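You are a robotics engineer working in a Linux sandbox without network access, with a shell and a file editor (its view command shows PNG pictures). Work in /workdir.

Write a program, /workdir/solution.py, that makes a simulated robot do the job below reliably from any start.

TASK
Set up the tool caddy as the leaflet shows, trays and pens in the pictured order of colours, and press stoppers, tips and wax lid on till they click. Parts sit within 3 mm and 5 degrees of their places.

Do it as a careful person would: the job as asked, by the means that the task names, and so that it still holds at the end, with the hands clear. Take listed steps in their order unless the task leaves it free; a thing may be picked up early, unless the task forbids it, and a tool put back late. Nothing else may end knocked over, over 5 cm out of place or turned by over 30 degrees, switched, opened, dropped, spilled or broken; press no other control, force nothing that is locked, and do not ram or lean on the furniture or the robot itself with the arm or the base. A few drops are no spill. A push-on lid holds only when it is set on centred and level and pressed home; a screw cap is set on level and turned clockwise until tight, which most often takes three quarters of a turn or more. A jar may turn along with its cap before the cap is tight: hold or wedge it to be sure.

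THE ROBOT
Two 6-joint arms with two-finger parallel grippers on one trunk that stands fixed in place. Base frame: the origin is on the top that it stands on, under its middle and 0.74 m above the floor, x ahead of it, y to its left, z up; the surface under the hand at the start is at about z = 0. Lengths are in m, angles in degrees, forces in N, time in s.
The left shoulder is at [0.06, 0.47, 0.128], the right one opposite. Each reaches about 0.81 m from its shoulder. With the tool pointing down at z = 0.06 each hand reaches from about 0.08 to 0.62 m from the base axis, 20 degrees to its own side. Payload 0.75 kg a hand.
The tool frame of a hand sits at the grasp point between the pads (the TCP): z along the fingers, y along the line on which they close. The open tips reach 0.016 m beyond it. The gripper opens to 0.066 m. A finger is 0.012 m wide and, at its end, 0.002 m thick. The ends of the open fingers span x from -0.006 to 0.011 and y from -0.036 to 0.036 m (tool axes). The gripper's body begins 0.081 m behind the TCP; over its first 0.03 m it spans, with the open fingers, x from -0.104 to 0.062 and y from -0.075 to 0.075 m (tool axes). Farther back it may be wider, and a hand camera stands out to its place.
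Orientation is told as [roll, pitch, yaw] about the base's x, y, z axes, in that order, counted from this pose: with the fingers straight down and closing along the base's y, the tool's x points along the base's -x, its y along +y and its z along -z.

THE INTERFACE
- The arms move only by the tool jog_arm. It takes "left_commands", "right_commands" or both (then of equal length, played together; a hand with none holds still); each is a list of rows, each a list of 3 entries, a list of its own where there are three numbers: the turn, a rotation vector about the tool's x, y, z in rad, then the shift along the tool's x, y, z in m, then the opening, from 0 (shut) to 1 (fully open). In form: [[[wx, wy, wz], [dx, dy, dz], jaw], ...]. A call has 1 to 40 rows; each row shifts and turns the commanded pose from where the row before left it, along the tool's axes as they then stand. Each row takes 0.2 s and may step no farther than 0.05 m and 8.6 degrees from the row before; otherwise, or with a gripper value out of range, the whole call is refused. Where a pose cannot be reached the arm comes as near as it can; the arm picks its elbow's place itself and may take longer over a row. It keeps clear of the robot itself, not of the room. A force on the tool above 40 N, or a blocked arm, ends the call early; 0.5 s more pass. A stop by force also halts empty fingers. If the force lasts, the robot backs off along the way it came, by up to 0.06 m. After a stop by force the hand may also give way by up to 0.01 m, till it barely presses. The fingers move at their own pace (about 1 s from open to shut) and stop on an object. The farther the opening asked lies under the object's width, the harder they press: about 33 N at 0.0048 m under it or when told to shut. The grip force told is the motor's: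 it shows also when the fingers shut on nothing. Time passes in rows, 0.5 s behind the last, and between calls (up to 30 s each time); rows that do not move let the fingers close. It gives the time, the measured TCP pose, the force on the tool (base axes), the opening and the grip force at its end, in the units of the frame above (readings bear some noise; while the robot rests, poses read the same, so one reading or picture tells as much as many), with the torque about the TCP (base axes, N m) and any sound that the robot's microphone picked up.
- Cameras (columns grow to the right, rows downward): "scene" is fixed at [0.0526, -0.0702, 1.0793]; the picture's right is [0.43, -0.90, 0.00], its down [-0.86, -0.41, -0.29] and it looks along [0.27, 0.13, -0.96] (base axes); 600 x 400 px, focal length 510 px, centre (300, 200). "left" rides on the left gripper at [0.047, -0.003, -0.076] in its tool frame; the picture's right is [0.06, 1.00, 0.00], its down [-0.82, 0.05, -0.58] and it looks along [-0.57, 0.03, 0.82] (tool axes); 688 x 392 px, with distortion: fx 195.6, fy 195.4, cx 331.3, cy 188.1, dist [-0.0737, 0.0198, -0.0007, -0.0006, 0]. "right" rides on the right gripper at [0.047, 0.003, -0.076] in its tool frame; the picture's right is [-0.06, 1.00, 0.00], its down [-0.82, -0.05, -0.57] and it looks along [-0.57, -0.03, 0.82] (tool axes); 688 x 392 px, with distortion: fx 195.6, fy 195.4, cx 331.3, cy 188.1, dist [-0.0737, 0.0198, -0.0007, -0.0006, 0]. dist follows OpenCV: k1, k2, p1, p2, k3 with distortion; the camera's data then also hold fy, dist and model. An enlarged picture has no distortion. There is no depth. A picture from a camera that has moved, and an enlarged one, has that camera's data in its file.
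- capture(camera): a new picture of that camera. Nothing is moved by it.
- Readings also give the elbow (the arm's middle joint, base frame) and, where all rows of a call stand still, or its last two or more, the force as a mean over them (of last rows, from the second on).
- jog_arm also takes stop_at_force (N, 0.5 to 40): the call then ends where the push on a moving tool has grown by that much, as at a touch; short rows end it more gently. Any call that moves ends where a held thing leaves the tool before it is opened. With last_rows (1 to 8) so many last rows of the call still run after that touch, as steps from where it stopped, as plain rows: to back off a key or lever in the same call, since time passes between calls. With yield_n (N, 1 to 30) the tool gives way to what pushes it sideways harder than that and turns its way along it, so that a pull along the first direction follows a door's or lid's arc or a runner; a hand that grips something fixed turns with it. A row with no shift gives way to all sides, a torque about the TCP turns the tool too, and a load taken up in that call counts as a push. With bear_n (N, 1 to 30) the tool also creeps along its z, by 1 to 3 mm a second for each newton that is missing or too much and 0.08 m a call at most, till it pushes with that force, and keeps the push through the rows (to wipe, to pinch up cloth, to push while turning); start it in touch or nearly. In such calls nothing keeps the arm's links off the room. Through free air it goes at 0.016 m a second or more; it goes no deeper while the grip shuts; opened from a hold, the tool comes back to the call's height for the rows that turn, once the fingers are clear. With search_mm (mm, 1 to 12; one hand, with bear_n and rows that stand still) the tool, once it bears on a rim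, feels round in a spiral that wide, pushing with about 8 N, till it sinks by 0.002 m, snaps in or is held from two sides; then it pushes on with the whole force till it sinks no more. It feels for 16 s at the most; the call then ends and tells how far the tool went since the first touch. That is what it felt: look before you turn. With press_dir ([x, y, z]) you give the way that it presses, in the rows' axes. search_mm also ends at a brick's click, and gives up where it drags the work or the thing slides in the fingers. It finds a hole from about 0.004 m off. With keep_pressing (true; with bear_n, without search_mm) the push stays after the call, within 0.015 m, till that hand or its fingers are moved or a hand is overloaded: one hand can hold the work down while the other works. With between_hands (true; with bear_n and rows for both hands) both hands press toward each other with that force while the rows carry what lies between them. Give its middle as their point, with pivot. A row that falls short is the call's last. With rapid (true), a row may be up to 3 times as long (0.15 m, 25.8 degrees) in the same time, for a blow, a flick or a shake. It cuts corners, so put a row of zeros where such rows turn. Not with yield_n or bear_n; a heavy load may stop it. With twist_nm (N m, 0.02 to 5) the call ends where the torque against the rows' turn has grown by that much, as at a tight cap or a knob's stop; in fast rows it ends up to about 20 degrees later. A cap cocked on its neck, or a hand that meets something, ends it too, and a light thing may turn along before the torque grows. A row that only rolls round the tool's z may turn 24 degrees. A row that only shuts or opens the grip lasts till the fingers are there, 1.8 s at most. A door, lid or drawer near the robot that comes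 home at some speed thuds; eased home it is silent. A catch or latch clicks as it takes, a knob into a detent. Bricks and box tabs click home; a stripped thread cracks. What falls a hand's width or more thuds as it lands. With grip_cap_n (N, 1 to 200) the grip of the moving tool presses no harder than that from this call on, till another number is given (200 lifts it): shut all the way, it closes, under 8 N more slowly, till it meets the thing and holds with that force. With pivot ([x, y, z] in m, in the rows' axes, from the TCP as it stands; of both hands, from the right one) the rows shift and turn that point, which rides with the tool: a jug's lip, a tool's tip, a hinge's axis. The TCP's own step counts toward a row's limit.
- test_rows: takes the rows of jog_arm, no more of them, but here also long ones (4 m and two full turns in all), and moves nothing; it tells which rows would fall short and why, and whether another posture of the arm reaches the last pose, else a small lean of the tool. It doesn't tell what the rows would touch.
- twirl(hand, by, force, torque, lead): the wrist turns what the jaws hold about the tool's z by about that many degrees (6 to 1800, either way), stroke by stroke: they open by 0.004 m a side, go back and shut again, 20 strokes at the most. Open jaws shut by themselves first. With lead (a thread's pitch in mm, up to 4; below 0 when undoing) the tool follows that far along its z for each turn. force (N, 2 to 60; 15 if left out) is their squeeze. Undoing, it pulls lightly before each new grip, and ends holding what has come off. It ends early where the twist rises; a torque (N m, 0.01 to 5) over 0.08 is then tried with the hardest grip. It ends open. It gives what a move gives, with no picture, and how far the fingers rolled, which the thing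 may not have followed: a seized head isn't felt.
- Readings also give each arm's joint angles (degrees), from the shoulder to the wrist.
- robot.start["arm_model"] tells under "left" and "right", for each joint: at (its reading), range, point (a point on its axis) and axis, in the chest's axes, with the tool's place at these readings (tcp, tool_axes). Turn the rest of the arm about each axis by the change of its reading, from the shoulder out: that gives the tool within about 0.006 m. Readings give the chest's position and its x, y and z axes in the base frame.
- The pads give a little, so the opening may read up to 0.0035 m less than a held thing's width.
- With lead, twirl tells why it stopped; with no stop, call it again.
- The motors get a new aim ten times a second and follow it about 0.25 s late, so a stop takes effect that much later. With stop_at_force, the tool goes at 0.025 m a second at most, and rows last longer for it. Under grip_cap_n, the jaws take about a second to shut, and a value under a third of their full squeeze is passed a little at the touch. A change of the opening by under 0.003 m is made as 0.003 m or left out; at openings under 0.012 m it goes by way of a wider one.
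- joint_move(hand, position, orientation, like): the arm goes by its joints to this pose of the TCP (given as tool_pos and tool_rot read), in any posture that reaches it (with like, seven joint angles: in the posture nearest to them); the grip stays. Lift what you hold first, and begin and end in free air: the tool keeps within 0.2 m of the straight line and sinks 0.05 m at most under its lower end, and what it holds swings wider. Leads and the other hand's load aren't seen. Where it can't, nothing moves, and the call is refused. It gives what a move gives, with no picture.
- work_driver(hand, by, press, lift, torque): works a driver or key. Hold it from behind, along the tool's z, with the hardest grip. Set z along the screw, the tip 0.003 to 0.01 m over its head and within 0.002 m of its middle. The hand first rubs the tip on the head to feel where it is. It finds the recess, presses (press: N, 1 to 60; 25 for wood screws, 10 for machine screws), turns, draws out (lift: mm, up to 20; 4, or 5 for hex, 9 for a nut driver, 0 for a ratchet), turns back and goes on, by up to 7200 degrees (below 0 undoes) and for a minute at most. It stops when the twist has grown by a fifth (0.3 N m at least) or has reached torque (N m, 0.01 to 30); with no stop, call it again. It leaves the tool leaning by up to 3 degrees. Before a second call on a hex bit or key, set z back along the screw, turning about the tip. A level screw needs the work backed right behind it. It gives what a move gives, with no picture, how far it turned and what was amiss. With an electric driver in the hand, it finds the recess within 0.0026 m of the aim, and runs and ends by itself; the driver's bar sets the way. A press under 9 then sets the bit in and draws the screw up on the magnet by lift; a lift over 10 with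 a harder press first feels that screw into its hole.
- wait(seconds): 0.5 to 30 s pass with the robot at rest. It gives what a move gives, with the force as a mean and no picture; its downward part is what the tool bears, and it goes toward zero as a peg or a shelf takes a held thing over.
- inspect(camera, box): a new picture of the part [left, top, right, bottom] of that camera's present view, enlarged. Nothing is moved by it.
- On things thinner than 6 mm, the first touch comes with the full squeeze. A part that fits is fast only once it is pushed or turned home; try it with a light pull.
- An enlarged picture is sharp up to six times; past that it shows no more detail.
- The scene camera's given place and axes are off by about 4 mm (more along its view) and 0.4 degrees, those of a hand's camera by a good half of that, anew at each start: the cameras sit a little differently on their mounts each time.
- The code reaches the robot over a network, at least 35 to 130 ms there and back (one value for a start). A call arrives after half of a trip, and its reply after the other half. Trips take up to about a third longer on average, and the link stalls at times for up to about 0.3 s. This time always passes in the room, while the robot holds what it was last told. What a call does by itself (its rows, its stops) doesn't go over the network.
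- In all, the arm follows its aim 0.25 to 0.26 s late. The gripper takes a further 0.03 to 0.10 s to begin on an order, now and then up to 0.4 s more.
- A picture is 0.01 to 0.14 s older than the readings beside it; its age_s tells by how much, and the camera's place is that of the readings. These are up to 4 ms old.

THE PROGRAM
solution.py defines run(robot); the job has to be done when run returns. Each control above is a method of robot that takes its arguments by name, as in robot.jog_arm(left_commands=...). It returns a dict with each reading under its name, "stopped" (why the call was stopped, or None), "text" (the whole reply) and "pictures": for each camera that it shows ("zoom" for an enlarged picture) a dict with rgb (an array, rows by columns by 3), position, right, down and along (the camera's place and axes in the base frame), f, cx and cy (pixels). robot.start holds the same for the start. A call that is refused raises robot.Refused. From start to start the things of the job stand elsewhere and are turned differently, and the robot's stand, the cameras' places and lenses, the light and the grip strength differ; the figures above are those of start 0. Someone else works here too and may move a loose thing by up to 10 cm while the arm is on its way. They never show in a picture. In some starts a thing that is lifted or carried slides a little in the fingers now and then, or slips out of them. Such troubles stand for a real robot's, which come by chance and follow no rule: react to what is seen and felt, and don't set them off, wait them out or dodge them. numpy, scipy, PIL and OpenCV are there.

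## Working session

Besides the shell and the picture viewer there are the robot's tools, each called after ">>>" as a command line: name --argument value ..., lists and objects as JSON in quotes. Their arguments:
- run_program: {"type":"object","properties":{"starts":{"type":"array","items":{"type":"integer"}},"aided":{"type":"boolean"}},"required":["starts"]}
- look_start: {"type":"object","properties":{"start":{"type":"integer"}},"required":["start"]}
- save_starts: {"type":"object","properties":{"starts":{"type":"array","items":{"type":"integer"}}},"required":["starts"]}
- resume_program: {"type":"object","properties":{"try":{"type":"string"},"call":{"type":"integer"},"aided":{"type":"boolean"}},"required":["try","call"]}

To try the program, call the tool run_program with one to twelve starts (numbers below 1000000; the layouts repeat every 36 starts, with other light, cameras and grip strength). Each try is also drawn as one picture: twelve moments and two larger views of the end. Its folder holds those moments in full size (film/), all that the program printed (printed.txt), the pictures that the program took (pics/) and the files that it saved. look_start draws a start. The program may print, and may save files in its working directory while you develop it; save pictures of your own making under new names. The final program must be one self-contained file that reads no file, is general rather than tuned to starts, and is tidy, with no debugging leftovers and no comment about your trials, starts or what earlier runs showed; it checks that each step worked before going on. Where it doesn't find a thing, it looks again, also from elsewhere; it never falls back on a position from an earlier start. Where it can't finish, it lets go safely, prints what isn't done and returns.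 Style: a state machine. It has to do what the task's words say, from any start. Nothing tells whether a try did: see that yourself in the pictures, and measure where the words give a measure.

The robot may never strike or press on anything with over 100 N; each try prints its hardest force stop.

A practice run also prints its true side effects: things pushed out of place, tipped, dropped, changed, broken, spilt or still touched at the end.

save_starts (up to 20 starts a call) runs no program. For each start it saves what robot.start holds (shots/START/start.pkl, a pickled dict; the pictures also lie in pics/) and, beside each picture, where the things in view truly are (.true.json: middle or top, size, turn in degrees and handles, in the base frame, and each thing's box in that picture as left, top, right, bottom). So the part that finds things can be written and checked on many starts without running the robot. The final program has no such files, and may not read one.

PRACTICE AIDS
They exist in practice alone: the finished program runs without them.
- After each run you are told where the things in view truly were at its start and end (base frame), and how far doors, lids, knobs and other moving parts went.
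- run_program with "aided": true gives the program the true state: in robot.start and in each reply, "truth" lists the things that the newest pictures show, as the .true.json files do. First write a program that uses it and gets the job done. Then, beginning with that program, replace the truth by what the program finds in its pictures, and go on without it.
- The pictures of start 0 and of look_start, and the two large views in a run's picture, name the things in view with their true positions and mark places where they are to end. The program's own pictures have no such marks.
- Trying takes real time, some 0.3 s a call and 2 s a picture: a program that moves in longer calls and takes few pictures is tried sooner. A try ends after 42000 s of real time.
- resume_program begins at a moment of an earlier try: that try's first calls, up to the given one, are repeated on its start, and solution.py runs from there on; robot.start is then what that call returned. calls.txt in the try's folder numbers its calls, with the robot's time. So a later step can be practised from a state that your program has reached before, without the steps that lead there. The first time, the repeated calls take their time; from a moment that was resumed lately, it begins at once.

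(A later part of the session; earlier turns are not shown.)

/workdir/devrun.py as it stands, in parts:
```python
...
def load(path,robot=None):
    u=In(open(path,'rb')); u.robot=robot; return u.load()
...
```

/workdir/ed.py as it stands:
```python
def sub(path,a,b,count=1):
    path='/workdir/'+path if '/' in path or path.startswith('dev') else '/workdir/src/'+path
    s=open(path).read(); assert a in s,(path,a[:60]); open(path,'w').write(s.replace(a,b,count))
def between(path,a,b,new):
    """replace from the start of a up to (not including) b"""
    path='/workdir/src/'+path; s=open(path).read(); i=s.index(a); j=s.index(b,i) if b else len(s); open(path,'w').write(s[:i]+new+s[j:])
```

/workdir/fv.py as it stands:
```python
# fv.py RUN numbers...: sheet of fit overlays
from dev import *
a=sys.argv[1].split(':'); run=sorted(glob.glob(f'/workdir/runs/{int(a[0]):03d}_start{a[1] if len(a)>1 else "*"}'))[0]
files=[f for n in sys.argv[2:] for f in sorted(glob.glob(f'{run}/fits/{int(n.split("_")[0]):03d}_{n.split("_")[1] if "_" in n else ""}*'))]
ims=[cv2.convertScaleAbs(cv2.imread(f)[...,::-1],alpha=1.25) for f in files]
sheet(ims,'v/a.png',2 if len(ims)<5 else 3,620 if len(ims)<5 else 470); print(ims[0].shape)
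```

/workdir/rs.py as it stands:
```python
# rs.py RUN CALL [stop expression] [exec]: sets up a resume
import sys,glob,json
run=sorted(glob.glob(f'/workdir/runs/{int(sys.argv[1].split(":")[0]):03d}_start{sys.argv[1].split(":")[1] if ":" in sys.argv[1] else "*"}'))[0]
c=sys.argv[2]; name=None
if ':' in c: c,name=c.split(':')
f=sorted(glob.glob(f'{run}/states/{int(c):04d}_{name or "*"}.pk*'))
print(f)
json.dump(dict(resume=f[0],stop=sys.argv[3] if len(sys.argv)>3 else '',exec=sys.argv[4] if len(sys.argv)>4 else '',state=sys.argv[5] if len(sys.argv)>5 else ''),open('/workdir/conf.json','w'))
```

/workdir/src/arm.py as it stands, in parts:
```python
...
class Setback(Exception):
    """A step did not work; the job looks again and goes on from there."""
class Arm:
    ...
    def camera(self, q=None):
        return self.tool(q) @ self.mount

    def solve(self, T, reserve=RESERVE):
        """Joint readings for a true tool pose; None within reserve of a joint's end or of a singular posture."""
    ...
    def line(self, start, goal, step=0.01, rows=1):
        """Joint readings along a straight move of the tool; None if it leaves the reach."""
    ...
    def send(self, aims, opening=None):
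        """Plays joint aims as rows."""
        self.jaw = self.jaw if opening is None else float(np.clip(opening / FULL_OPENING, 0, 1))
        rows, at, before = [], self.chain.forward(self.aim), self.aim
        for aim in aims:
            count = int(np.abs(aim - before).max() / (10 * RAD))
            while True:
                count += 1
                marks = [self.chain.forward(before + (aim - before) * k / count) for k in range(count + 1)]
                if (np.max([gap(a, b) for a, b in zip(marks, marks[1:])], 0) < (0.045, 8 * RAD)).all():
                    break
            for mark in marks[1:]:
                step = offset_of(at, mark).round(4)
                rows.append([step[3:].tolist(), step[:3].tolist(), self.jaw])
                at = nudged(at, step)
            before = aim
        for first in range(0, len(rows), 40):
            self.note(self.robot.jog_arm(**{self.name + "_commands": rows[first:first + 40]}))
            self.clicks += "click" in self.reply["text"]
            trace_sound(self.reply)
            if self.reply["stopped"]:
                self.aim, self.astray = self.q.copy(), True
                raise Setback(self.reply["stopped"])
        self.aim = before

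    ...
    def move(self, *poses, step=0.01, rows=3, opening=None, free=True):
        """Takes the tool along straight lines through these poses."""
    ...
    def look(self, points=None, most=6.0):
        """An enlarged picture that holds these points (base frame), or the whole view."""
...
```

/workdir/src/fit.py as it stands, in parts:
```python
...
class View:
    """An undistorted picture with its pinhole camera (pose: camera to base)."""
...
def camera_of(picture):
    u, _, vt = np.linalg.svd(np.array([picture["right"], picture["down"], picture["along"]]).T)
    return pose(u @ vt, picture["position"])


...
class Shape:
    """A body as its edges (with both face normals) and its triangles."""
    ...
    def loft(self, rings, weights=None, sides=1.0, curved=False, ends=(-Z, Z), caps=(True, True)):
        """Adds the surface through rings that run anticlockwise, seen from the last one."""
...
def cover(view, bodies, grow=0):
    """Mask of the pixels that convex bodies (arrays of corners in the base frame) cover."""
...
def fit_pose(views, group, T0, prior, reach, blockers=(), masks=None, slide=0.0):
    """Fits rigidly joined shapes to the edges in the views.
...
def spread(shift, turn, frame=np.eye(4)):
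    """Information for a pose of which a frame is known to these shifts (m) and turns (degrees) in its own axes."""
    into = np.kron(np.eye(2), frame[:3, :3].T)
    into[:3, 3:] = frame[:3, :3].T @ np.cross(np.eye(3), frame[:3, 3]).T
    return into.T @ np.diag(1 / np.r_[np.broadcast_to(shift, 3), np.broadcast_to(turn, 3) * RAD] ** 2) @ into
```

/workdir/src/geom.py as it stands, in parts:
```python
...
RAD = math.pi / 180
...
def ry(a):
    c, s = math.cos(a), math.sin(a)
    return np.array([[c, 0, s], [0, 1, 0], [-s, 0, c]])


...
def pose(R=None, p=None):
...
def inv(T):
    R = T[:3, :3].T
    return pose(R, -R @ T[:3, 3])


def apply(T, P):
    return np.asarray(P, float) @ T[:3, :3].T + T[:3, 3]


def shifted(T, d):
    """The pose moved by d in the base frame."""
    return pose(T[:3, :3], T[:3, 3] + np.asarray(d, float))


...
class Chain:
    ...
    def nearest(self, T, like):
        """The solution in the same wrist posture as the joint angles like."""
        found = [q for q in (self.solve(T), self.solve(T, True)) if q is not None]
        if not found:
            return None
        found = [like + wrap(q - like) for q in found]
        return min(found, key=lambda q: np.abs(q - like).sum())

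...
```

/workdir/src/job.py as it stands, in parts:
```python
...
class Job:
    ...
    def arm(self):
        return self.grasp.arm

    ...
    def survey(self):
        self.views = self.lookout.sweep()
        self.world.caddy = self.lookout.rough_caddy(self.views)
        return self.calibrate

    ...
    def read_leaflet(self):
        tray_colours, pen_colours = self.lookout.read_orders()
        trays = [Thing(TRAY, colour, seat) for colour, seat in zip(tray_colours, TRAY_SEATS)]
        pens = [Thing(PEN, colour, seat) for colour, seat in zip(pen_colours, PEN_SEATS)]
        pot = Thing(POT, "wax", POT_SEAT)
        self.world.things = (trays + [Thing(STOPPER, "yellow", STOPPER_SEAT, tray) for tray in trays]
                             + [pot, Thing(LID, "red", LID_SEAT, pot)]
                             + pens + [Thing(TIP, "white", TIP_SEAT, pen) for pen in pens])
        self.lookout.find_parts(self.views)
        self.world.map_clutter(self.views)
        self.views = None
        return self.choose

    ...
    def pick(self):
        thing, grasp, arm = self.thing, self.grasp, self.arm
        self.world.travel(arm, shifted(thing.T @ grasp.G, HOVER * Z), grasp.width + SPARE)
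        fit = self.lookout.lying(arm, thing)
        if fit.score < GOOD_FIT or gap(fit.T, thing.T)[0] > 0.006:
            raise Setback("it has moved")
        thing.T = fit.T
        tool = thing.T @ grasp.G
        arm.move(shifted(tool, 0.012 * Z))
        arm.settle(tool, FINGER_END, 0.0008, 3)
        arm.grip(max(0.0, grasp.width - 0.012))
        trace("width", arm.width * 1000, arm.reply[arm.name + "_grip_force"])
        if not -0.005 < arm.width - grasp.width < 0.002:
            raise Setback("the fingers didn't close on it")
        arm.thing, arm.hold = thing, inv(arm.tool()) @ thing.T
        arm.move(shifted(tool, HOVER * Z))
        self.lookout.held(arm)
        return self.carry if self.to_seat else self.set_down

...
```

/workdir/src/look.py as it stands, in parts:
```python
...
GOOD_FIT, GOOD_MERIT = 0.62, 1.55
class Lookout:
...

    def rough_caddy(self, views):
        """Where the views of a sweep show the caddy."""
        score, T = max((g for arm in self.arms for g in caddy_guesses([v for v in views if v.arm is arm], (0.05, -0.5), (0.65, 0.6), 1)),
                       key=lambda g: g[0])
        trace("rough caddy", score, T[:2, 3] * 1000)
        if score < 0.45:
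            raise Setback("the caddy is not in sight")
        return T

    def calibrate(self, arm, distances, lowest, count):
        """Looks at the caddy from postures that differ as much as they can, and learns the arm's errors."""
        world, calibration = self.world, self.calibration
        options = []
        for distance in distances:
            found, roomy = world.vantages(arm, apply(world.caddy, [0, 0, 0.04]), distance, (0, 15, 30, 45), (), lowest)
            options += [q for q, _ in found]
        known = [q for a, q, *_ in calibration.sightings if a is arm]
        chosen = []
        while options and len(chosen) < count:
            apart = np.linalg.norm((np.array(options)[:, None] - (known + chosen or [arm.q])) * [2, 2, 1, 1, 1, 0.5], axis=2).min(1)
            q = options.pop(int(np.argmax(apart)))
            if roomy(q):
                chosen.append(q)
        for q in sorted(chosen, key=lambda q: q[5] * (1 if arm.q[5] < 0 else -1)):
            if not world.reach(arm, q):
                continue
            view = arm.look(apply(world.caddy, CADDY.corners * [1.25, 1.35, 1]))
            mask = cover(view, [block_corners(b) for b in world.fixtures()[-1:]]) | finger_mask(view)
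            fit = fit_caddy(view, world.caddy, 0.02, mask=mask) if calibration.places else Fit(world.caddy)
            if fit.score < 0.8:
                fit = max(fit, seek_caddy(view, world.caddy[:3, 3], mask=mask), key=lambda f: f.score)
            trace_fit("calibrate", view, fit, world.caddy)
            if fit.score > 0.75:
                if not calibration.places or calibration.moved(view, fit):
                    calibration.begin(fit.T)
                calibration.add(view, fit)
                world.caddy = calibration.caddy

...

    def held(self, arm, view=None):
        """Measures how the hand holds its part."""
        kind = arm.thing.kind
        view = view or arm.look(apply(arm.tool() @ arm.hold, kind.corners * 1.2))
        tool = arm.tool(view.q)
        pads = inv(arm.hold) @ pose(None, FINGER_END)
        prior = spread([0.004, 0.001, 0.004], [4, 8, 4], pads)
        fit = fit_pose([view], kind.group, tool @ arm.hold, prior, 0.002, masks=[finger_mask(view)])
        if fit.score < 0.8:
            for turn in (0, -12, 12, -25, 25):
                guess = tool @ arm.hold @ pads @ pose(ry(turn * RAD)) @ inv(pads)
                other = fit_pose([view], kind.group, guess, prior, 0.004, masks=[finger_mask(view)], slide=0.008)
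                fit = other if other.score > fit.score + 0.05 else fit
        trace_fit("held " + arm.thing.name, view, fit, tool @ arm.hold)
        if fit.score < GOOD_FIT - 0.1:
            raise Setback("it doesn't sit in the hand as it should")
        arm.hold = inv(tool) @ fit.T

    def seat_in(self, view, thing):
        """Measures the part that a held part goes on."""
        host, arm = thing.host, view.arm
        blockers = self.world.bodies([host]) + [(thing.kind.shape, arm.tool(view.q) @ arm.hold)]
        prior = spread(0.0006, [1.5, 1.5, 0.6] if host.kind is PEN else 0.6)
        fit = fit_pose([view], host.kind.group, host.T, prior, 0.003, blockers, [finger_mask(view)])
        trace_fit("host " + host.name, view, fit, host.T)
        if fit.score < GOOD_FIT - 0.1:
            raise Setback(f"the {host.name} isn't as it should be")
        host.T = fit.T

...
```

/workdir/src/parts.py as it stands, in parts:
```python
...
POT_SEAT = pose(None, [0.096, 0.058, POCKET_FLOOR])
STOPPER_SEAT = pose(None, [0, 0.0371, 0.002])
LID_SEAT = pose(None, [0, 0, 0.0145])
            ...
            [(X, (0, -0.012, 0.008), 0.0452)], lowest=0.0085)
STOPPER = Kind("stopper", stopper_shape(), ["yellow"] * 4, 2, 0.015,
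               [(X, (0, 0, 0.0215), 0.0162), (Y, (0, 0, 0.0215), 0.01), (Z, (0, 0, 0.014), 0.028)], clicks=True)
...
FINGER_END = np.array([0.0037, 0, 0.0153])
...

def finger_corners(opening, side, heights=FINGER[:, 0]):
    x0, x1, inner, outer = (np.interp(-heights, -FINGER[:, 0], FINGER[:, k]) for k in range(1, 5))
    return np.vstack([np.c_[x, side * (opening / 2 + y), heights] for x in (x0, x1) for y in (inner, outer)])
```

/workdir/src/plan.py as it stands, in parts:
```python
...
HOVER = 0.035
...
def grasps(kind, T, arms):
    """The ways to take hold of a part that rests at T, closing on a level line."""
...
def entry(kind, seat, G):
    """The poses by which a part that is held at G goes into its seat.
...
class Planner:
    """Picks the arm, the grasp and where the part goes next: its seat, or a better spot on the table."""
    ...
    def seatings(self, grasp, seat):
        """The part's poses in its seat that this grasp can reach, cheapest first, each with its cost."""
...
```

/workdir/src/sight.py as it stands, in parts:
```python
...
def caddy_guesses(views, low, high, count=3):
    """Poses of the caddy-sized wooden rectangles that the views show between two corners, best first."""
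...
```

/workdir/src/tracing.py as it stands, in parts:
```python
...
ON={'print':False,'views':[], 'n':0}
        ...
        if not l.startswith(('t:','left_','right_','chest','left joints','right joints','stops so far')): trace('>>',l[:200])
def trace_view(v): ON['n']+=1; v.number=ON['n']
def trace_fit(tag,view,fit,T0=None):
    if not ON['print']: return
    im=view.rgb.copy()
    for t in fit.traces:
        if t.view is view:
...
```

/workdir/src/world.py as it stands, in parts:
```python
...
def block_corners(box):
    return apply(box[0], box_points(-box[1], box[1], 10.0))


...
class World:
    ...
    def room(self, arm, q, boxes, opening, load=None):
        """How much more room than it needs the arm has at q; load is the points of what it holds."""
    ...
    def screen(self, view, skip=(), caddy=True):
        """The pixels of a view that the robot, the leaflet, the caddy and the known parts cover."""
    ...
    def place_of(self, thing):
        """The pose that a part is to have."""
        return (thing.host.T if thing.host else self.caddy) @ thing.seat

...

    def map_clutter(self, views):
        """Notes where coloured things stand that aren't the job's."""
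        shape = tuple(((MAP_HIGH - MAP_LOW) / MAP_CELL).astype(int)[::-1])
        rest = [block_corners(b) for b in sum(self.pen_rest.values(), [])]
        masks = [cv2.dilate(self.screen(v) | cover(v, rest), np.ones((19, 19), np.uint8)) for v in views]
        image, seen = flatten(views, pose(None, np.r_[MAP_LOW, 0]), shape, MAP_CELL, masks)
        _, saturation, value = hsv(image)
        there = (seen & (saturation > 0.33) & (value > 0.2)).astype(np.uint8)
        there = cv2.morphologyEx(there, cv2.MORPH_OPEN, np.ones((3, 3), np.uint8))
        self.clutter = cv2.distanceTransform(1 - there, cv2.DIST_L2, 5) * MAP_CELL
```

>>> resume_program --try "020_start0" --call 184

```text
start 0: the program ran to its end; ended at 417 s after 52 calls; force stops 0; side effects: none; picture: runs/021_start0/film.png
truly, at the start (base frame, m): tool caddy middle [0.334, 0.005, 0.017], turned -91.0 degrees; spouted tray middle [0.258, 0.269, 0.009], turned 154.0 degrees; spouted tray middle [0.12, 0.113, 0.009], turned -9.0 degrees; spouted tray middle [0.379, 0.41, 0.009], turned 52.0 degrees; spouted tray middle [0.469, 0.205, 0.009], turned 5.0 degrees; resin pen middle [0.252, -0.351, 0.019], turned -80.0 degrees; resin pen middle [0.236, -0.255, 0.019], turned -80.0 degrees; resin pen middle [0.244, -0.304, 0.019], turned -80.0 degrees; wax pot middle [0.193, -0.163, 0.011], turned 42.0 degrees; spout stopper middle [0.385, 0.303, 0.005], turned 79.0 degrees; spout stopper middle [0.155, 0.299, 0.005], turned -133.0 degrees; spout stopper middle [0.546, 0.283, 0.005], turned -39.0 degrees; spout stopper middle [0.395, 0.175, 0.005], turned 30.0 degrees; placer tip middle [0.362, -0.171, 0.007], turned 131.0 degrees; placer tip middle [0.355, -0.292, 0.007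], turned -114.0 degrees; placer tip middle [0.359, -0.443, 0.007], turned 107.0 degrees
truly, at the end (base frame, m): tool caddy middle [0.387, 0.0, 0.017], turned -96.0 degrees; spouted tray middle [0.372, 0.099, 0.021], turned -96.0 degrees; spouted tray middle [0.365, 0.035, 0.021], turned -96.0 degrees; spouted tray middle [0.358, -0.029, 0.021], turned -96.0 degrees; spouted tray middle [0.351, -0.093, 0.021], turned -96.0 degrees; resin pen middle [0.252, -0.351, 0.019], turned -80.0 degrees; resin pen middle [0.236, -0.255, 0.019], turned -80.0 degrees; resin pen middle [0.244, -0.304, 0.019], turned -80.0 degrees; wax pot middle [0.193, -0.163, 0.011], turned 42.0 degrees; spout stopper middle [0.385, 0.303, 0.005], turned 79.0 degrees; spout stopper middle [0.155, 0.299, 0.005], turned -133.0 degrees; spout stopper middle [0.546, 0.283, 0.005], turned -39.0 degrees; spout stopper middle [0.395, 0.175, 0.005], turned 30.0 degrees; placer tip middle [0.362, -0.171, 0.007], turned 131.0 degrees; placer tip middle [0.355, -0.292, 0.007], turned -114.0 degrees; placer tip middle [0.359, -0.443, 0.007], turned 107.0 degrees
setback: stopper of the green tray no grasp takes it to its place
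```

```bash
cd /workdir && cat runs/021_start0/trace.txt | grep -v settle | cut -c1-150 | tail -90
```

```text
[184 t=328 cpu=0] locate blue tray
    . examine blue tray 65 2.16
    . fit 065_examine-blue-tray 0.95 [1.0 -0.8 -0.3][-3.2 -1.2 1.1]
[187 t=335 cpu=0] plan 
    . plan left False [-0.0 0.0 -1.0] [-0.0 0.0 -1.0]
[187 t=335 cpu=1] pick 
    . fit 066_lying-blue-tray 0.95 [-0.4 0.0 0.2][0.1 0.1 0.1]
    . width 43.90 33.00
    . fit 067_held-blue-tray 0.95 [-0.7 -0.1 -0.1][-0.0 0.2 -0.1]
[195 t=347 cpu=1] set_down 
    . fit 068_held-blue-tray 0.94 [0.0 0.0 -0.1][0.2 -0.1 0.0]
[201 t=357 cpu=1] locate blue tray
    . examine blue tray 69 2.17
    . fit 069_examine-blue-tray 0.96 [0.4 0.5 -0.2][0.0 0.0 0.0]
[203 t=359 cpu=1] plan 
    . plan right True [0.0 0.0 -1.0] [0.0 0.0 -1.0]
[203 t=359 cpu=1] pick 
    . fit 070_lying-blue-tray 0.93 [-0.1 -0.2 -0.7][0.1 -0.1 -0.1]
    . width 43.90 33.30
    . fit 071_held-blue-tray 0.94 [0.7 -0.7 0.8][0.1 0.1 0.4]
[213 t=379 cpu=2] carry 
[214 t=384 cpu=2] align 
    . fit 072_caddy 0.75 [0.6 -0.8 -0.4][-0.3 0.2 0.2]
    . fit 073_held-blue-tray 0.94 [-0.0 -0.0 0.0][-0.1 0.0 0.0]
    . fit 073_caddy 0.94 [-0.1 0.3 0.1][0.2 0.1 -0.1]
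[217 t=386 cpu=2] insert blue tray
    . miss [-0.7 -3.0 9.6] [-7.9 0.2 0.1] force [1.6 2.7 2.1]
    . miss [0.4 0.2 6.0] [-7.1 -0.1 0.1] force [2.0 2.2 5.3]
    . miss [0.0 0.2 3.4] [-3.7 -0.1 -0.0] force [6.6 9.0 -1.3]
    . miss [0.4 0.4 0.7] [-0.1 0.1 0.0] force [5.9 8.8 -0.6]
[226 t=399 cpu=2] press 
    . miss [0.4 0.4 0.7] [-0.1 0.1 0.0] force [5.9 8.8 -0.6]
    . miss [0.4 0.6 0.7] [0.3 -0.1 0.1] force [-1.5 -2.9 6.8]
    . miss [0.5 0.6 0.8] [0.2 -0.3 0.1] force [-4.5 -6.4 7.5]
    . miss [0.6 0.5 0.9] [0.2 -0.3 0.1] force [1.6 1.9 0.0]
[231 t=406 cpu=2] check blue tray
    . fit 074_caddy 0.81 [-0.6 -0.2 -0.0][-0.2 -0.3 -0.1]
    . fit 074_seated-blue-tray 0.93 [0.5 -0.1 -0.3][0.5 0.2 0.0]
[233 t=410 cpu=2] choose 
[233 t=410 cpu=2] locate stopper of the green tray
    . examine stopper of the green tray 75 2.17
    . fit 075_examine-stopper-of-the-green-tray 0.96 [0.1 -0.3 0.0][3.4 -2.4 0.0]
[236 t=417 cpu=2] plan 
    SETBACK no grasp takes it to its place at plan:77 call 236
```

```bash
cd /workdir && cat > t8.py <<'EOF'
from devrun import *
job=load(sorted(glob.glob(sys.argv[1]+'/states/*setback.pk'))[0])[0]; w=job.world; th=job.thing
P=Planner(w,th); seat=w.place_of(th); print(th.name,th.middle,th.T[:3,:3],seat[:3,3],[a.chain.shoulder for a in w.arms])
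picks=P.picks(th.T); print('picks',[(g.arm.name,round(c,2)) for c,g in picks])
for g in grasps(th.kind,th.T,w.arms):
  for c,T in P.seatings(g,seat):
    poses=entry(th.kind,T,g.G); path=[g.arm.solve(Q@g.G) for Q in poses+[T]]
    print(g.arm.name,(T@g.G)[:3,2],round(c,2),[None if q is None else round(w.room(g.arm,q,P.boxes[g.arm],g.width+LET_GO)*1000,1) for q in path])
EOF
python t8.py runs/021_start0 | head -50
```

```text
stopper of the green tray [0.16 0.3  0.01] [[-0.69  0.01 -0.73]
 [-0.73  0.    0.69]
 [ 0.01  1.    0.  ]] [0.41 0.09 0.01] [array([0.06, 0.47, 0.13]), array([ 0.06, -0.47,  0.13])]
picks [('left', np.float64(0.0)), ('left', np.float64(0.0)), ('left', np.float64(0.02)), ('left', np.float64(0.02)), ('left', np.float64(0.05)), ('left', np.float64(0.07)), ('left', np.float64(0.07)), ('left', np.float64(0.15)), ('left', np.float64(0.15)), ('left', np.float64(0.18)), ('left', np.float64(0.27)), ('left', np.float64(0.4)), ('left', np.float64(0.4)), ('left', np.float64(0.42)), ('left', np.float64(0.42)), ('left', np.float64(0.42)), ('left', np.float64(0.42)), ('left', np.float64(0.43)), ('left', np.float64(0.47)), ('left', np.float64(0.47)), ('left', np.float64(0.47)), ('left', np.float64(0.47)), ('left', np.float64(0.55)), ('left', np.float64(0.55)), ('left', np.float64(0.55)), ('left', np.float64(0.55)), ('left', np.float64(0.62)), ('left', np.float64(0.67)), ('left', np.float64(0.67)), ('left', np.float64(0.67)), ('left', np.float64(0.67)), ('left', np.float64(0.83)), ('left', np.float64(0.83)), ('left', np.float64(0.83)), ('left', np.float64(0.83)), ('left', np.float64(1.02)), ('left', np.float64(1.02)), ('left', np.float64(1.02)), ('left', np.float64(1.02)), ('left', np.float64(1.24)), ('left', np.float64(1.26))]
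left [ 0.86 -0.1  -0.5 ] 1.44 [-8.0, -8.0, -9.5, -11.5]
left [ 0.79 -0.09 -0.61] 1.16 [-8.0, -8.0, -8.0, -8.0]
left [ 0.7  -0.08 -0.71] 0.9 [-8.0, -8.0, -8.0, -8.0]
left [ 0.6  -0.07 -0.79] 0.67 [-8.0, -8.0, -8.0, -8.0]
left [ 0.5  -0.06 -0.87] 0.47 [-8.0, -8.0, -8.0, -8.0]
left [ 0.5  -0.06 -0.87] 0.27 [-8.0, -8.0, -8.0, -8.0]
left [ 0.6  -0.07 -0.79] 0.43 [-8.0, -8.0, -8.0, -8.0]
left [ 0.7  -0.08 -0.71] 0.62 [-8.0, -8.0, -8.0, -8.0]
left [ 0.79 -0.09 -0.61] 0.84 [-8.0, -8.0, -8.0, -8.0]
left [ 0.86 -0.1  -0.5 ] 1.1 [-8.0, -8.0, -10.5, -12.0]
```

```bash
cd /workdir && python - <<'EOF'
from ed import *
sub('world.py','''    def map_clutter(self, views):
        """Notes where coloured things stand that aren't the job's."""''','''    def map_clutter(self, views, caddies):
        """Notes where coloured things stand that aren't the job's; the caddy may have had any of these poses."""''')
sub('world.py','''        rest = [block_corners(b) for b in sum(self.pen_rest.values(), [])]
        masks = [cv2.dilate(self.screen(v) | cover(v, rest),''','''        own = [block_corners(b) for b in sum(self.pen_rest.values(), [])] + [apply(T, CADDY.corners) for T in caddies]
        masks = [cv2.dilate(self.screen(v) | cover(v, own),''')
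sub('job.py','self.world.map_clutter(self.views)','self.world.map_clutter(self.views, self.lookout.rough_caddies(self.views))')
sub('job.py','self.world.caddy = self.lookout.rough_caddy(self.views)','self.world.caddy = self.lookout.rough_caddies(self.views)[0]')
between('look.py','    def rough_caddy','    def calibrate','''    def rough_caddies(self, views):
        """Where each arm's views of a sweep show the caddy, the surest first."""
        found = [caddy_guesses([v for v in views if v.arm is arm], (0.05, -0.5), (0.65, 0.6), 1)[0] for arm in self.arms]
        found = [T for score, T in sorted(found, key=lambda f: -f[0]) if score > 0.45]
        if not found:
            raise Setback("the caddy is not in sight")
        return found

''')
EOF
python rs.py 21 236:plan "state==job.locate and job.thing.kind is POT" "job.world.clutter[130:300]=1"
```

```text
['/workdir/runs/021_start0/states/0236_plan.pkl']
```

>>> resume_program --try "021_start0" --call 236

```text
start 0: the program ran to its end; ended at 686 s after 167 calls; force stops 0; side effects: none; picture: runs/022_start0/film.png
truly, at the start (base frame, m): tool caddy middle [0.334, 0.005, 0.017], turned -91.0 degrees; spouted tray middle [0.258, 0.269, 0.009], turned 154.0 degrees; spouted tray middle [0.12, 0.113, 0.009], turned -9.0 degrees; spouted tray middle [0.379, 0.41, 0.009], turned 52.0 degrees; spouted tray middle [0.469, 0.205, 0.009], turned 5.0 degrees; resin pen middle [0.252, -0.351, 0.019], turned -80.0 degrees; resin pen middle [0.236, -0.255, 0.019], turned -80.0 degrees; resin pen middle [0.244, -0.304, 0.019], turned -80.0 degrees; wax pot middle [0.193, -0.163, 0.011], turned 42.0 degrees; spout stopper middle [0.385, 0.303, 0.005], turned 79.0 degrees; spout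 stopper middle [0.155, 0.299, 0.005], turned -133.0 degrees; spout stopper middle [0.546, 0.283, 0.005], turned -39.0 degrees; spout stopper middle [0.395, 0.175, 0.005], turned 30.0 degrees; placer tip middle [0.362, -0.171, 0.007], turned 131.0 degrees; placer tip middle [0.355, -0.292, 0.007], turned -114.0 degrees; placer tip middle [0.359, -0.443, 0.007], turned 107.0 degrees
truly, at the end (base frame, m): tool caddy middle [0.387, 0.0, 0.017], turned -96.0 degrees; spouted tray middle [0.372, 0.098, 0.021], turned -96.0 degrees; spouted tray middle [0.364, 0.035, 0.021], turned -96.0 degrees; spouted tray middle [0.357, -0.028, 0.021], turned -96.0 degrees; spouted tray middle [0.351, -0.093, 0.021], turned -96.0 degrees; resin pen middle [0.252, -0.351, 0.019], turned -80.0 degrees; resin pen middle [0.236, -0.255, 0.019], turned -80.0 degrees; resin pen middle [0.244, -0.304, 0.019], turned -80.0 degrees; wax pot middle [0.193, -0.163, 0.011], turned 42.0 degrees; spout stopper middle [0.4, -0.028, 0.036], turned 87.0 degrees; spout stopper middle [0.409, 0.094, 0.029], turned 83.0 degrees; spout stopper middle [0.406, 0.03, 0.035], turned 94.0 degrees; spout stopper middle [0.388, -0.097, 0.029], turned 84.0 degrees; placer tip middle [0.362, -0.171, 0.007], turned 131.0 degrees; placer tip middle [0.355, -0.292, 0.007], turned -114.0 degrees; placer tip middle [0.359, -0.443, 0.007], turned 107.0 degrees
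```

```bash
cd /workdir && cat runs/022_start0/trace.txt | cut -c1-150 | head -90
```

```text
[236 t=417 cpu=0] plan 
    . plan left False [-0.0 -0.0 -1.0] [-0.0 -0.0 -1.0]
[236 t=417 cpu=1] pick 
    . fit 076_lying-stopper-of-the-green-tray 0.94 [0.0 0.2 -0.0][0.6 0.4 0.0]
    . settle [0.2 -0.5 0.5]
    . width 15.00 33.40
    . fit 077_held-stopper-of-the-green-tray 0.87 [-0.0 -0.2 0.1][0.3 -0.0 0.6]
[243 t=426 cpu=1] set_down 
    . fit 078_held-stopper-of-the-green-tray 0.88 [-0.1 -0.0 -0.1][-0.1 0.3 -0.0]
    . settle [0.5 -0.1 1.2]
[249 t=435 cpu=1] locate stopper of the green tray
    . examine stopper of the green tray 79 2.19
    . fit 079_examine-stopper-of-the-green-tray 0.96 [-0.1 -0.1 -0.1][0.2 -0.4 0.0]
[251 t=436 cpu=1] plan 
    . plan left True [-0.7 0.0 -0.7] [0.7 0.0 -0.7]
[251 t=436 cpu=1] pick 
    . fit 080_lying-stopper-of-the-green-tray 0.81 [0.5 -0.5 -0.5][-0.3 0.0 0.0]
    . settle [-0.2 -0.0 -0.2]
    . width 15.00 33.00
    . fit 081_held-stopper-of-the-green-tray 0.85 [0.2 -0.1 -0.1][0.1 0.1 0.4]
[258 t=445 cpu=1] carry 
[259 t=450 cpu=1] align 
    . fit 082_caddy 0.96 [0.8 0.4 0.3][0.5 0.2 0.1]
    . fit 083_held-stopper-of-the-green-tray 0.78 [-0.9 0.5 3.6][1.2 -1.6 0.7]
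    . fit 083_caddy 0.93 [0.1 0.1 0.1][-0.0 -0.0 -0.2]
    . fit 083_host-green-tray 0.94 [0.2 0.2 -0.2][-0.1 -0.9 0.3]
[262 t=452 cpu=2] insert stopper of the green tray
    . settle [-0.6 0.4 -0.2]
    . settle [-0.5 -0.7 -0.6]
    . settle [-0.4 0.3 -0.7]
    . settle [-0.3 0.1 -0.4]
    . miss [-0.6 0.4 13.7] [0.1 0.2 0.0] force [-1.2 -0.5 3.9]
    . miss [-1.1 0.7 5.8] [-0.2 0.4 -0.1] force [-2.8 0.2 8.7]
[269 t=462 cpu=2] press 
    . miss [-1.1 0.7 5.8] [-0.2 0.4 -0.1] force [-2.8 0.2 8.7]
    . miss [-1.0 0.9 5.5] [-0.0 0.1 -0.4] force [-4.4 4.8 9.4]
    . >> heard: snap
    . miss [-0.4 1.1 4.7] [0.0 -0.1 -0.3] force [-3.8 2.6 13.3]
    . miss [-0.7 1.0 4.6] [-0.0 -0.1 -0.2] force [-6.1 4.2 20.3]
    . miss [-0.7 1.1 4.2] [0.1 -0.2 -0.5] force [-6.8 4.7 26.8]
    . miss [-0.8 1.2 4.3] [-0.0 -0.1 -0.3] force [-1.9 2.3 25.8]
    . miss [-0.9 1.2 4.3] [0.0 -0.2 -0.4] force [-3.5 3.3 1.5]
[277 t=474 cpu=2] check stopper of the green tray
    . fit 084_caddy 0.90 [0.1 0.2 0.3][-0.0 0.0 0.1]
    . fit 084_seated-stopper-of-the-green-tray 0.85 [-1.6 -0.1 3.4][-2.0 0.0 178.9]
[279 t=478 cpu=2] choose 
[279 t=478 cpu=2] locate stopper of the white tray
    . examine stopper of the white tray 85 2.18
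    . fit 085_examine-stopper-of-the-white-tray 0.95 [0.0 -0.5 -0.1][1.7 6.8 -1.0]
[281 t=481 cpu=2] plan 
    . plan left False [-0.0 0.0 -1.0] [-0.0 0.0 -1.0]
[281 t=481 cpu=2] pick 
    . fit 086_lying-stopper-of-the-white-tray 0.89 [0.0 0.4 -0.2][0.1 0.2 0.1]
    . settle [-1.3 0.1 -0.1]
    . settle [-1.0 0.9 -2.0]
    . settle [-0.1 0.8 0.0]
    . width 15.00 33.10
    . fit 087_held-stopper-of-the-white-tray 0.92 [-0.7 0.4 -0.5][-0.1 0.0 0.7]
[290 t=492 cpu=2] set_down 
    . fit 088_held-stopper-of-the-white-tray 0.90 [-0.0 -0.0 -0.0][0.2 -0.1 -0.1]
    . settle [0.9 -0.2 0.5]
[296 t=506 cpu=3] locate stopper of the white tray
    . examine stopper of the white tray 89 2.10
    . fit 089_examine-stopper-of-the-white-tray 0.88 [-0.1 -0.0 0.6][0.1 -0.1 -0.0]
[298 t=508 cpu=3] plan 
    . plan left True [-0.7 -0.0 -0.7] [0.7 -0.0 -0.7]
[298 t=508 cpu=3] pick 
    . fit 090_lying-stopper-of-the-white-tray 0.80 [0.3 -0.1 -0.8][-0.2 -0.2 -0.1]
    . settle [-0.4 -0.3 0.1]
    . width 15.00 32.60
    . fit 091_held-stopper-of-the-white-tray 0.82 [0.2 -0.1 -0.3][0.0 -0.0 -0.1]
[305 t=520 cpu=3] carry 
[306 t=526 cpu=3] align 
    . fit 092_caddy 0.97 [0.3 -0.2 -0.1][0.1 -0.1 -0.0]
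    . fit 093_held-stopper-of-the-white-tray 0.86 [13.4 -1.5 -4.3][-3.4 -23.8 -0.1]
    . fit 093_caddy 0.93 [0.0 0.2 -0.7][-0.1 -0.1 -0.1]
    . fit 093_host-white-tray 0.83 [0.0 0.0 0.2][0.0 -0.7 0.2]
[309 t=527 cpu=3] insert stopper of the white tray
    . settle [1.0 -0.3 2.2]
    . settle [0.8 -0.2 -0.1]
    . settle [0.2 1.6 -2.4]
    . settle [0.1 1.2 -0.2]
    . settle [0.5 0.2 0.9]
    . miss [0.0 0.4 13.3] [0.1 -0.2 0.1] force [-0.6 2.4 2.0]
    . miss [-1.1 -2.0 7.1] [-0.5 0.1 -0.3] force [1.1 -2.7 11.7]
[317 t=540 cpu=3] press 
    . miss [-1.1 -2.0 7.1] [-0.5 0.1 -0.3] force [1.1 -2.7 11.7]
    . miss [-0.3 -1.2 7.0] [-0.4 -0.1 -0.0] force [1.1 -2.5 9.4]
    . miss [-0.0 -1.5 6.5] [-0.3 0.0 0.1] force [4.8 -7.5 14.7]
    . miss [-0.0 -1.5 6.4] [-0.3 0.0 -0.1] force [6.9 -9.6 20.4]
```

```bash
cd /workdir && cat runs/022_start0/trace.txt | cut -c1-150 | tail -n +91 | grep -E "miss|heard|held|seated|host|plan " | sed 's/stopper-of-the-//'; python fv.py 22 81 83_held 84_seated 91 93_held 94_seated
```

```text
    . miss [0.1 -1.4 6.4] [-0.3 0.0 -0.1] force [4.3 -4.1 21.6]
    . miss [0.1 -1.5 6.2] [-0.3 0.1 0.1] force [9.1 -10.3 26.1]
    . miss [-0.1 -2.0 7.8] [-0.4 0.0 0.2] force [0.4 0.0 0.6]
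    . fit 094_seated-white-tray 0.57 [1.5 -1.6 9.3][-1.6 -4.4 -172.2]
[329 t=560 cpu=4] plan 
    . plan left True [-0.7 -0.0 -0.7] [0.7 -0.0 -0.7]
    . fit 097_held-pink-tray 0.83 [-1.0 -1.7 -0.2][0.2 -0.0 0.6]
    . fit 099_held-pink-tray 0.81 [11.3 -1.9 -4.4][-2.5 -19.7 -0.0]
    . fit 099_host-pink-tray 0.82 [0.0 -0.0 -0.1][-0.2 -0.8 -0.1]
    . miss [-1.1 -1.3 13.9] [-0.3 -0.0 -0.1] force [1.6 -2.7 4.1]
    . miss [-0.6 -1.3 7.6] [-0.5 0.3 -0.1] force [2.3 -6.9 13.8]
    . miss [-0.6 -1.3 7.6] [-0.5 0.3 -0.1] force [2.3 -6.9 13.8]
    . miss [-0.3 -1.1 7.6] [-0.4 0.1 0.0] force [-2.5 2.5 9.4]
    . miss [0.2 -1.3 7.3] [-0.3 0.1 0.2] force [-1.4 3.8 11.3]
    . miss [0.3 -1.4 7.2] [-0.2 0.1 0.1] force [2.9 -2.4 17.2]
    . miss [0.4 -2.3 6.3] [-0.4 0.1 -0.0] force [7.3 -10.2 26.2]
    . miss [0.8 -2.3 6.2] [-0.3 0.0 0.0] force [7.5 -9.9 26.7]
    . miss [0.9 -2.7 6.8] [-0.5 0.0 0.1] force [-2.6 5.2 -1.2]
    . fit 100_seated-pink-tray 0.50 [4.6 0.5 7.6][7.1 -2.5 -177.1]
[362 t=613 cpu=5] plan 
    . plan left False [0.0 -0.0 -1.0] [0.0 -0.0 -1.0]
    . fit 103_held-blue-tray 0.90 [0.2 -0.0 -0.0][-0.0 -0.1 -0.1]
    . fit 104_held-blue-tray 0.89 [-0.1 0.1 -0.3][0.0 0.2 -0.0]
[377 t=637 cpu=6] plan 
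    . plan right True [-0.7 -0.0 -0.7] [0.7 -0.0 -0.7]
    . fit 107_held-blue-tray 0.78 [0.5 0.7 0.4][0.0 -0.4 -0.6]
    . fit 109_held-blue-tray 0.68 [-0.1 -0.0 0.3][-0.1 -0.2 0.1]
    . fit 109_host-blue-tray 0.93 [0.2 -0.3 -0.0][-0.6 -0.9 -0.1]
    . miss [-0.3 0.9 11.6] [0.1 0.1 0.1] force [0.3 0.3 3.4]
    . miss [0.3 0.0 3.3] [-0.1 -0.1 -0.1] force [-2.2 0.8 5.6]
    . miss [0.3 0.0 3.3] [-0.1 -0.1 -0.1] force [-2.2 0.8 5.6]
    . >> heard: snap
    . miss [0.5 0.3 2.0] [-0.1 -0.2 0.3] force [-2.1 2.7 10.5]
    . miss [0.4 0.2 1.9] [-0.2 -0.1 0.2] force [-4.7 -5.5 13.3]
    . miss [0.6 0.1 1.8] [0.1 -0.2 -0.1] force [-3.3 -3.9 19.7]
    . miss [0.8 -0.3 1.5] [-0.1 -0.2 0.2] force [0.4 3.9 26.3]
    . miss [0.8 -0.3 1.5] [-0.1 -0.3 0.0] force [-0.7 1.1 26.1]
    . miss [1.0 0.1 1.8] [-0.2 -0.3 0.1] force [2.4 7.5 1.1]
    . fit 110_seated-blue-tray 0.92 [-1.5 0.7 3.1][2.2 0.9 -178.9]
(389, 688, 3)
```

View /workdir/v/a.png

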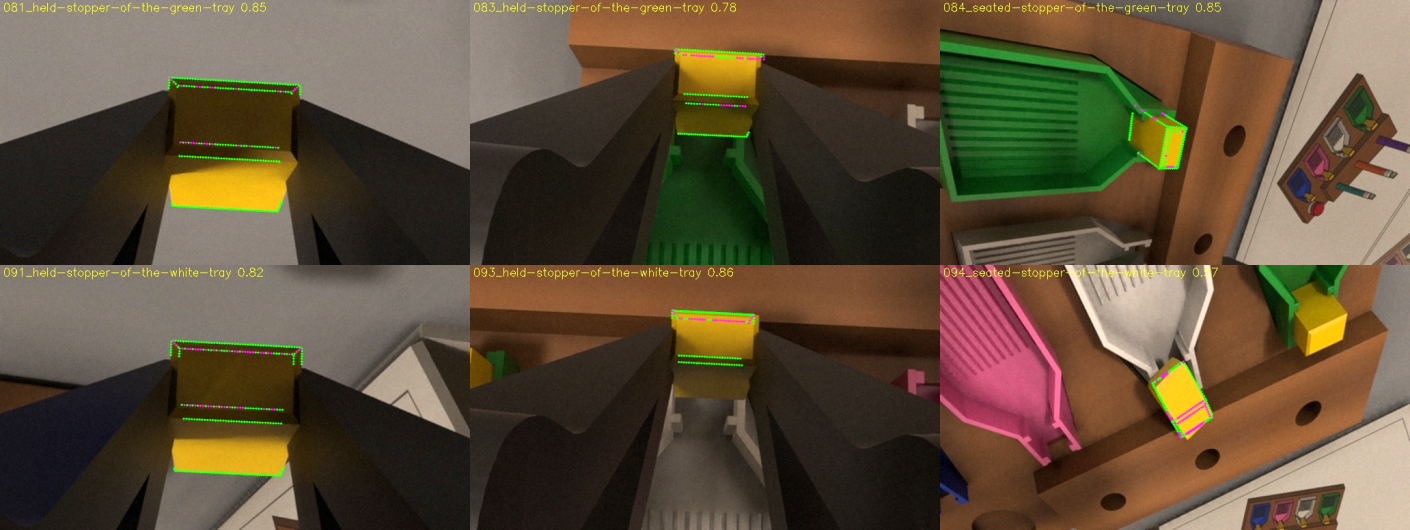

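```bash
cd /workdir && ls runs/022_start0/pics | head -8; ls runs/022_start0/pics | wc -l; du -sh runs/022_start0 runs; df -h . | tail -1; ls runs/022_start0/states | tr '\n' ' '; cat runs/022_start0/pics/$(ls runs/022_start0/pics | grep json | head -1) | head -c 700
```

```text
276_zoom.json
276_zoom.png
278_zoom.json
278_zoom.png
283_zoom.json
283_zoom.png
285_zoom.json
285_zoom.png
72
42M	runs/022_start0
989M	runs
/dev/vda        252G  2.6G   79G   4% /
0236_pick.pkl 0236_plan.pkl 0243_set_down.pkl 0249_locate.pkl 0251_pick.pkl 0251_plan.pkl 0258_carry.pkl 0259_align.pkl 0262_insert.pkl 0269_press.pkl 0277_check.pkl 0279_choose.pkl 0279_locate.pkl 0281_pick.pkl 0281_plan.pkl 0290_set_down.pkl 0296_locate.pkl 0298_pick.pkl 0298_plan.pkl 0305_carry.pkl 0306_align.pkl 0309_insert.pkl 0317_press.pkl 0325_check.pkl 0327_choose.pkl 0327_locate.pkl 0329_pick.pkl 0329_plan.pkl 0338_carry.pkl 0339_align.pkl 0342_insert.pkl 0350_press.pkl 0358_check.pkl 0360_choose.pkl 0360_locate.pkl 0362_pick.pkl 0362_plan.pkl 0369_set_down.pkl 0375_locate.pkl 0377_pick.pkl 0377_plan.pkl 0385_carry.pkl 0386_align.pkl 0389_insert.pkl 0393_press.pkl 0401_check.pkl 0403_choose.pkl 0403_locate.pkl {"position": [0.1808, 0.3323, 0.1811], "right": [-0.268, 0.9376, -0.2215], "down": [0.9165, 0.319, 0.2413], "along": [0.2969, -0.1383, -0.9448], "f": 751.1, "cx": 326.0, "cy": 597.4, "age_s": 0.139}
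```

```bash
cd /workdir && python - <<'EOF'
from ed import *
sub('tracing.py',"def trace_view(v): ON['n']+=1; v.number=ON['n']","""def trace_view(v):
    ON['n']+=1; v.number=ON['n']
    if ON['print']:
        os.makedirs('views',exist_ok=True)
        pickle.dump(dict(png=cv2.imencode('.png',v.rgb)[1],f=v.f,centre=v.centre,q=v.q,opening=v.opening,arm=v.arm.name),open(f'views/{v.number:03d}.pkl','wb'))""")
sub('parts.py','''def finger_corners(''','''def finger_shapes(opening):
    """Both fingers as one shape."""
    shape = Shape()
    for side in (-1, 1):
        shape.loft(finger_corners(opening, side).reshape(4, -1, 3)[[0, 1, 3, 2]].transpose(1, 0, 2))
    return shape


def finger_corners(''')
between('look.py','    def held(self','    def seat_in','''    def held(self, arm, view=None, doubt=0.0003):
        """Measures how the hand holds its part, which is known to within doubt unless it has slid."""
        kind = arm.thing.kind
        view = view or arm.look(apply(arm.tool() @ arm.hold, kind.corners * 1.2))
        tool, pads = arm.tool(view.q), inv(arm.hold) @ pose(None, FINGER_END)
        fingers = [(finger_shapes(view.opening + 0.003), tool)]
        fit_from = lambda guess, shift, turn, slide=0.0: fit_pose(
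            [view], kind.group, guess, spread([shift, min(shift, 0.001), shift], [min(turn, 2), turn, min(turn, 2)], pads),
            min(0.003, 0.001 + shift), fingers, slide=slide)
        fit = fit_from(tool @ arm.hold, doubt, 1500 * doubt)
        trace_fit("held " + arm.thing.name, view, fit, tool @ arm.hold)
        if fit.score < 0.85:
            tries = [fit_from(tool @ arm.hold @ pads @ pose(ry(turn * RAD)) @ inv(pads), 0.004, 6, slide)
                     for turn in (0, -12, 12, -25, 25) for slide in (0, 0.008)]
            best = max(tries, key=lambda f: f.score)
            trace_fit("slid " + arm.thing.name, view, best, tool @ arm.hold)
            fit = best if best.score > fit.score + 0.12 else fit
        if fit.score < GOOD_FIT - 0.1:
            raise Setback("it doesn't sit in the hand as it should")
        arm.hold = inv(tool) @ fit.T

''')
sub('job.py','''        arm.move(shifted(tool, HOVER * Z))
        self.lookout.held(arm)''','''        arm.move(shifted(tool, HOVER * Z))
        self.lookout.held(arm, doubt=0.001)''')
sub('parts.py','STOPPER_SEAT = pose(None, [0, 0.0371, 0.002])','STOPPER_SEAT = pose(None, [0, 0.0371, 0.003])')
sub('parts.py','["yellow"] * 4, 2, 0.015,','["yellow"] * 4, 2, 0.014,')
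sub('arm.py','self.clicks += "click" in self.reply["text"]','self.clicks += any(line.startswith("heard") and ("click" in line or "snap" in line)\n                               for line in self.reply["text"].splitlines())')
EOF
cat > off.py <<'EOF'
"""offline replay helpers"""
from devrun import *
from dev import sheet
def rundir(r):
    a=str(r).split(':'); return sorted(glob.glob(f'/workdir/runs/{int(a[0]):03d}_start{a[1] if len(a)>1 else "*"}'))[0]
def state(r,call,name='*'): return load(sorted(glob.glob(f'{rundir(r)}/states/{call:04d}_{name}.pk*'))[0])[0]
def view_of(r,n,job):
    d=pickle.load(open(f'{rundir(r)}/views/{n:03d}.pkl','rb')); a=[a for a in job.arms if a.name==d['arm']][0]
    v=View(dict(rgb=cv2.imdecode(d['png'],1),f=d['f'],cx=d['centre'][0]+.5,cy=d['centre'][1]+.5),a.camera(d['q'])); v.arm,v.q,v.opening,v.number=a,d['q'],d['opening'],n; return v
def scratch():
    import shutil; shutil.rmtree('/workdir/runs/000_start0',ignore_errors=True); os.makedirs('/workdir/runs/000_start0'); os.chdir('/workdir/runs/000_start0'); tracing.ON['print']=True; tracing.log=print
EOF
cat > t9.py <<'EOF'
from off import *
pics=sorted(glob.glob(rundir(22)+'/pics/*.png')); scratch()
for call,ns in ((258,(81,83)),(305,(91,93)),(338,(97,99)),(385,(107,109))):
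    job=state(22,call); a=job.arm
    for n in ns:
        f=pics[n-76]; p=json.load(open(f[:-3]+'json')); p['rgb']=cv2.imread(f)[...,::-1]
        q=a.q
        for _ in range(4): a.joints=q; q=a.chain.nearest(camera_of(p)@inv(a.drawn_mount),q)
        v=View(p,a.camera(q)); v.arm,v.q,v.opening,v.number=a,q,a.width,n
        job.lookout.held(a,v,0.001 if n==ns[0] else 0.0003)
EOF
python t9.py; python fv.py 0 81 83 93 99_held 107_held 109_held
```

```text
    . fit 081_held-stopper-of-the-green-tray 0.00 [0.0 0.0 0.0][0.0 0.0 0.0]
    . fit 081_slid-stopper-of-the-green-tray 0.00 [0.0 0.0 -0.0][0.0 0.0 0.0]
(389, 688, 3)Traceback (most recent call last):
  File "/workdir/t9.py", line 10, in <module>
    job.lookout.held(a,v,0.001 if n==ns[0] else 0.0003)
    ~~~~~~~~~~~~~~~~^^^^^^^^^^^^^^^^^^^^^^^^^^^^^^^^^^^
  File "/workdir/src/look.py", line 201, in held
    raise Setback("it doesn't sit in the hand as it should")
arm.Setback: it doesn't sit in the hand as it should
```

View /workdir/v/a.png

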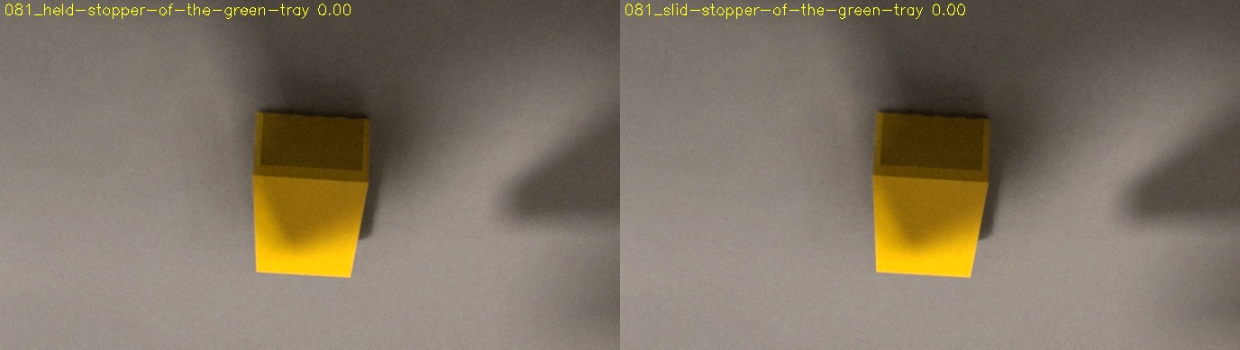

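```bash
cd /workdir && sed -i 's/pics\[n-76\]/pics[n-75]/' t9.py && python t9.py; python fv.py 0 81_held 83_held 93_held 99_held 107_held 109_held
```

```text
    . fit 081_held-stopper-of-the-green-tray 0.83 [0.0 0.1 0.0][0.0 -0.0 -0.0]
    . fit 081_slid-stopper-of-the-green-tray 0.82 [0.0 0.1 0.0][0.0 0.0 -0.0]
    . fit 083_held-stopper-of-the-green-tray 0.76 [-0.1 0.0 0.1][-0.0 0.1 0.0]
    . fit 083_slid-stopper-of-the-green-tray 0.75 [-0.2 0.0 0.2][-0.0 0.1 0.1]
    . fit 091_held-stopper-of-the-white-tray 0.81 [-0.0 0.2 0.1][0.1 -0.0 -0.0]
    . fit 091_slid-stopper-of-the-white-tray 0.81 [-0.0 0.2 0.1][0.1 -0.0 0.0]
    . fit 093_held-stopper-of-the-white-tray 0.75 [-0.1 0.0 0.2][-0.0 0.0 -0.0]
    . fit 093_slid-stopper-of-the-white-tray 0.77 [-4.8 0.7 -0.4][1.8 12.7 0.2]
    . fit 097_held-stopper-of-the-pink-tray 0.82 [0.2 -0.0 0.0][-0.1 -0.0 0.0]
    . fit 097_slid-stopper-of-the-pink-tray 0.82 [0.2 -0.0 0.1][-0.1 -0.0 0.0]
    . fit 099_held-stopper-of-the-pink-tray 0.74 [-0.1 0.0 0.3][0.0 -0.1 0.0]
    . fit 099_slid-stopper-of-the-pink-tray 0.76 [-4.3 1.3 -1.1][2.9 12.3 0.8]
    . fit 107_held-stopper-of-the-blue-tray 0.77 [-0.1 0.1 0.0][0.0 0.0 0.0]
    . fit 107_slid-stopper-of-the-blue-tray 0.77 [-0.1 0.1 0.0][0.1 0.0 0.0]
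    . fit 109_held-stopper-of-the-blue-tray 0.74 [-0.0 0.0 0.1][0.0 -0.1 0.1]
    . fit 109_slid-stopper-of-the-blue-tray 0.73 [-4.2 -0.2 -1.4][-0.1 12.2 -0.7]
(389, 688, 3)
```

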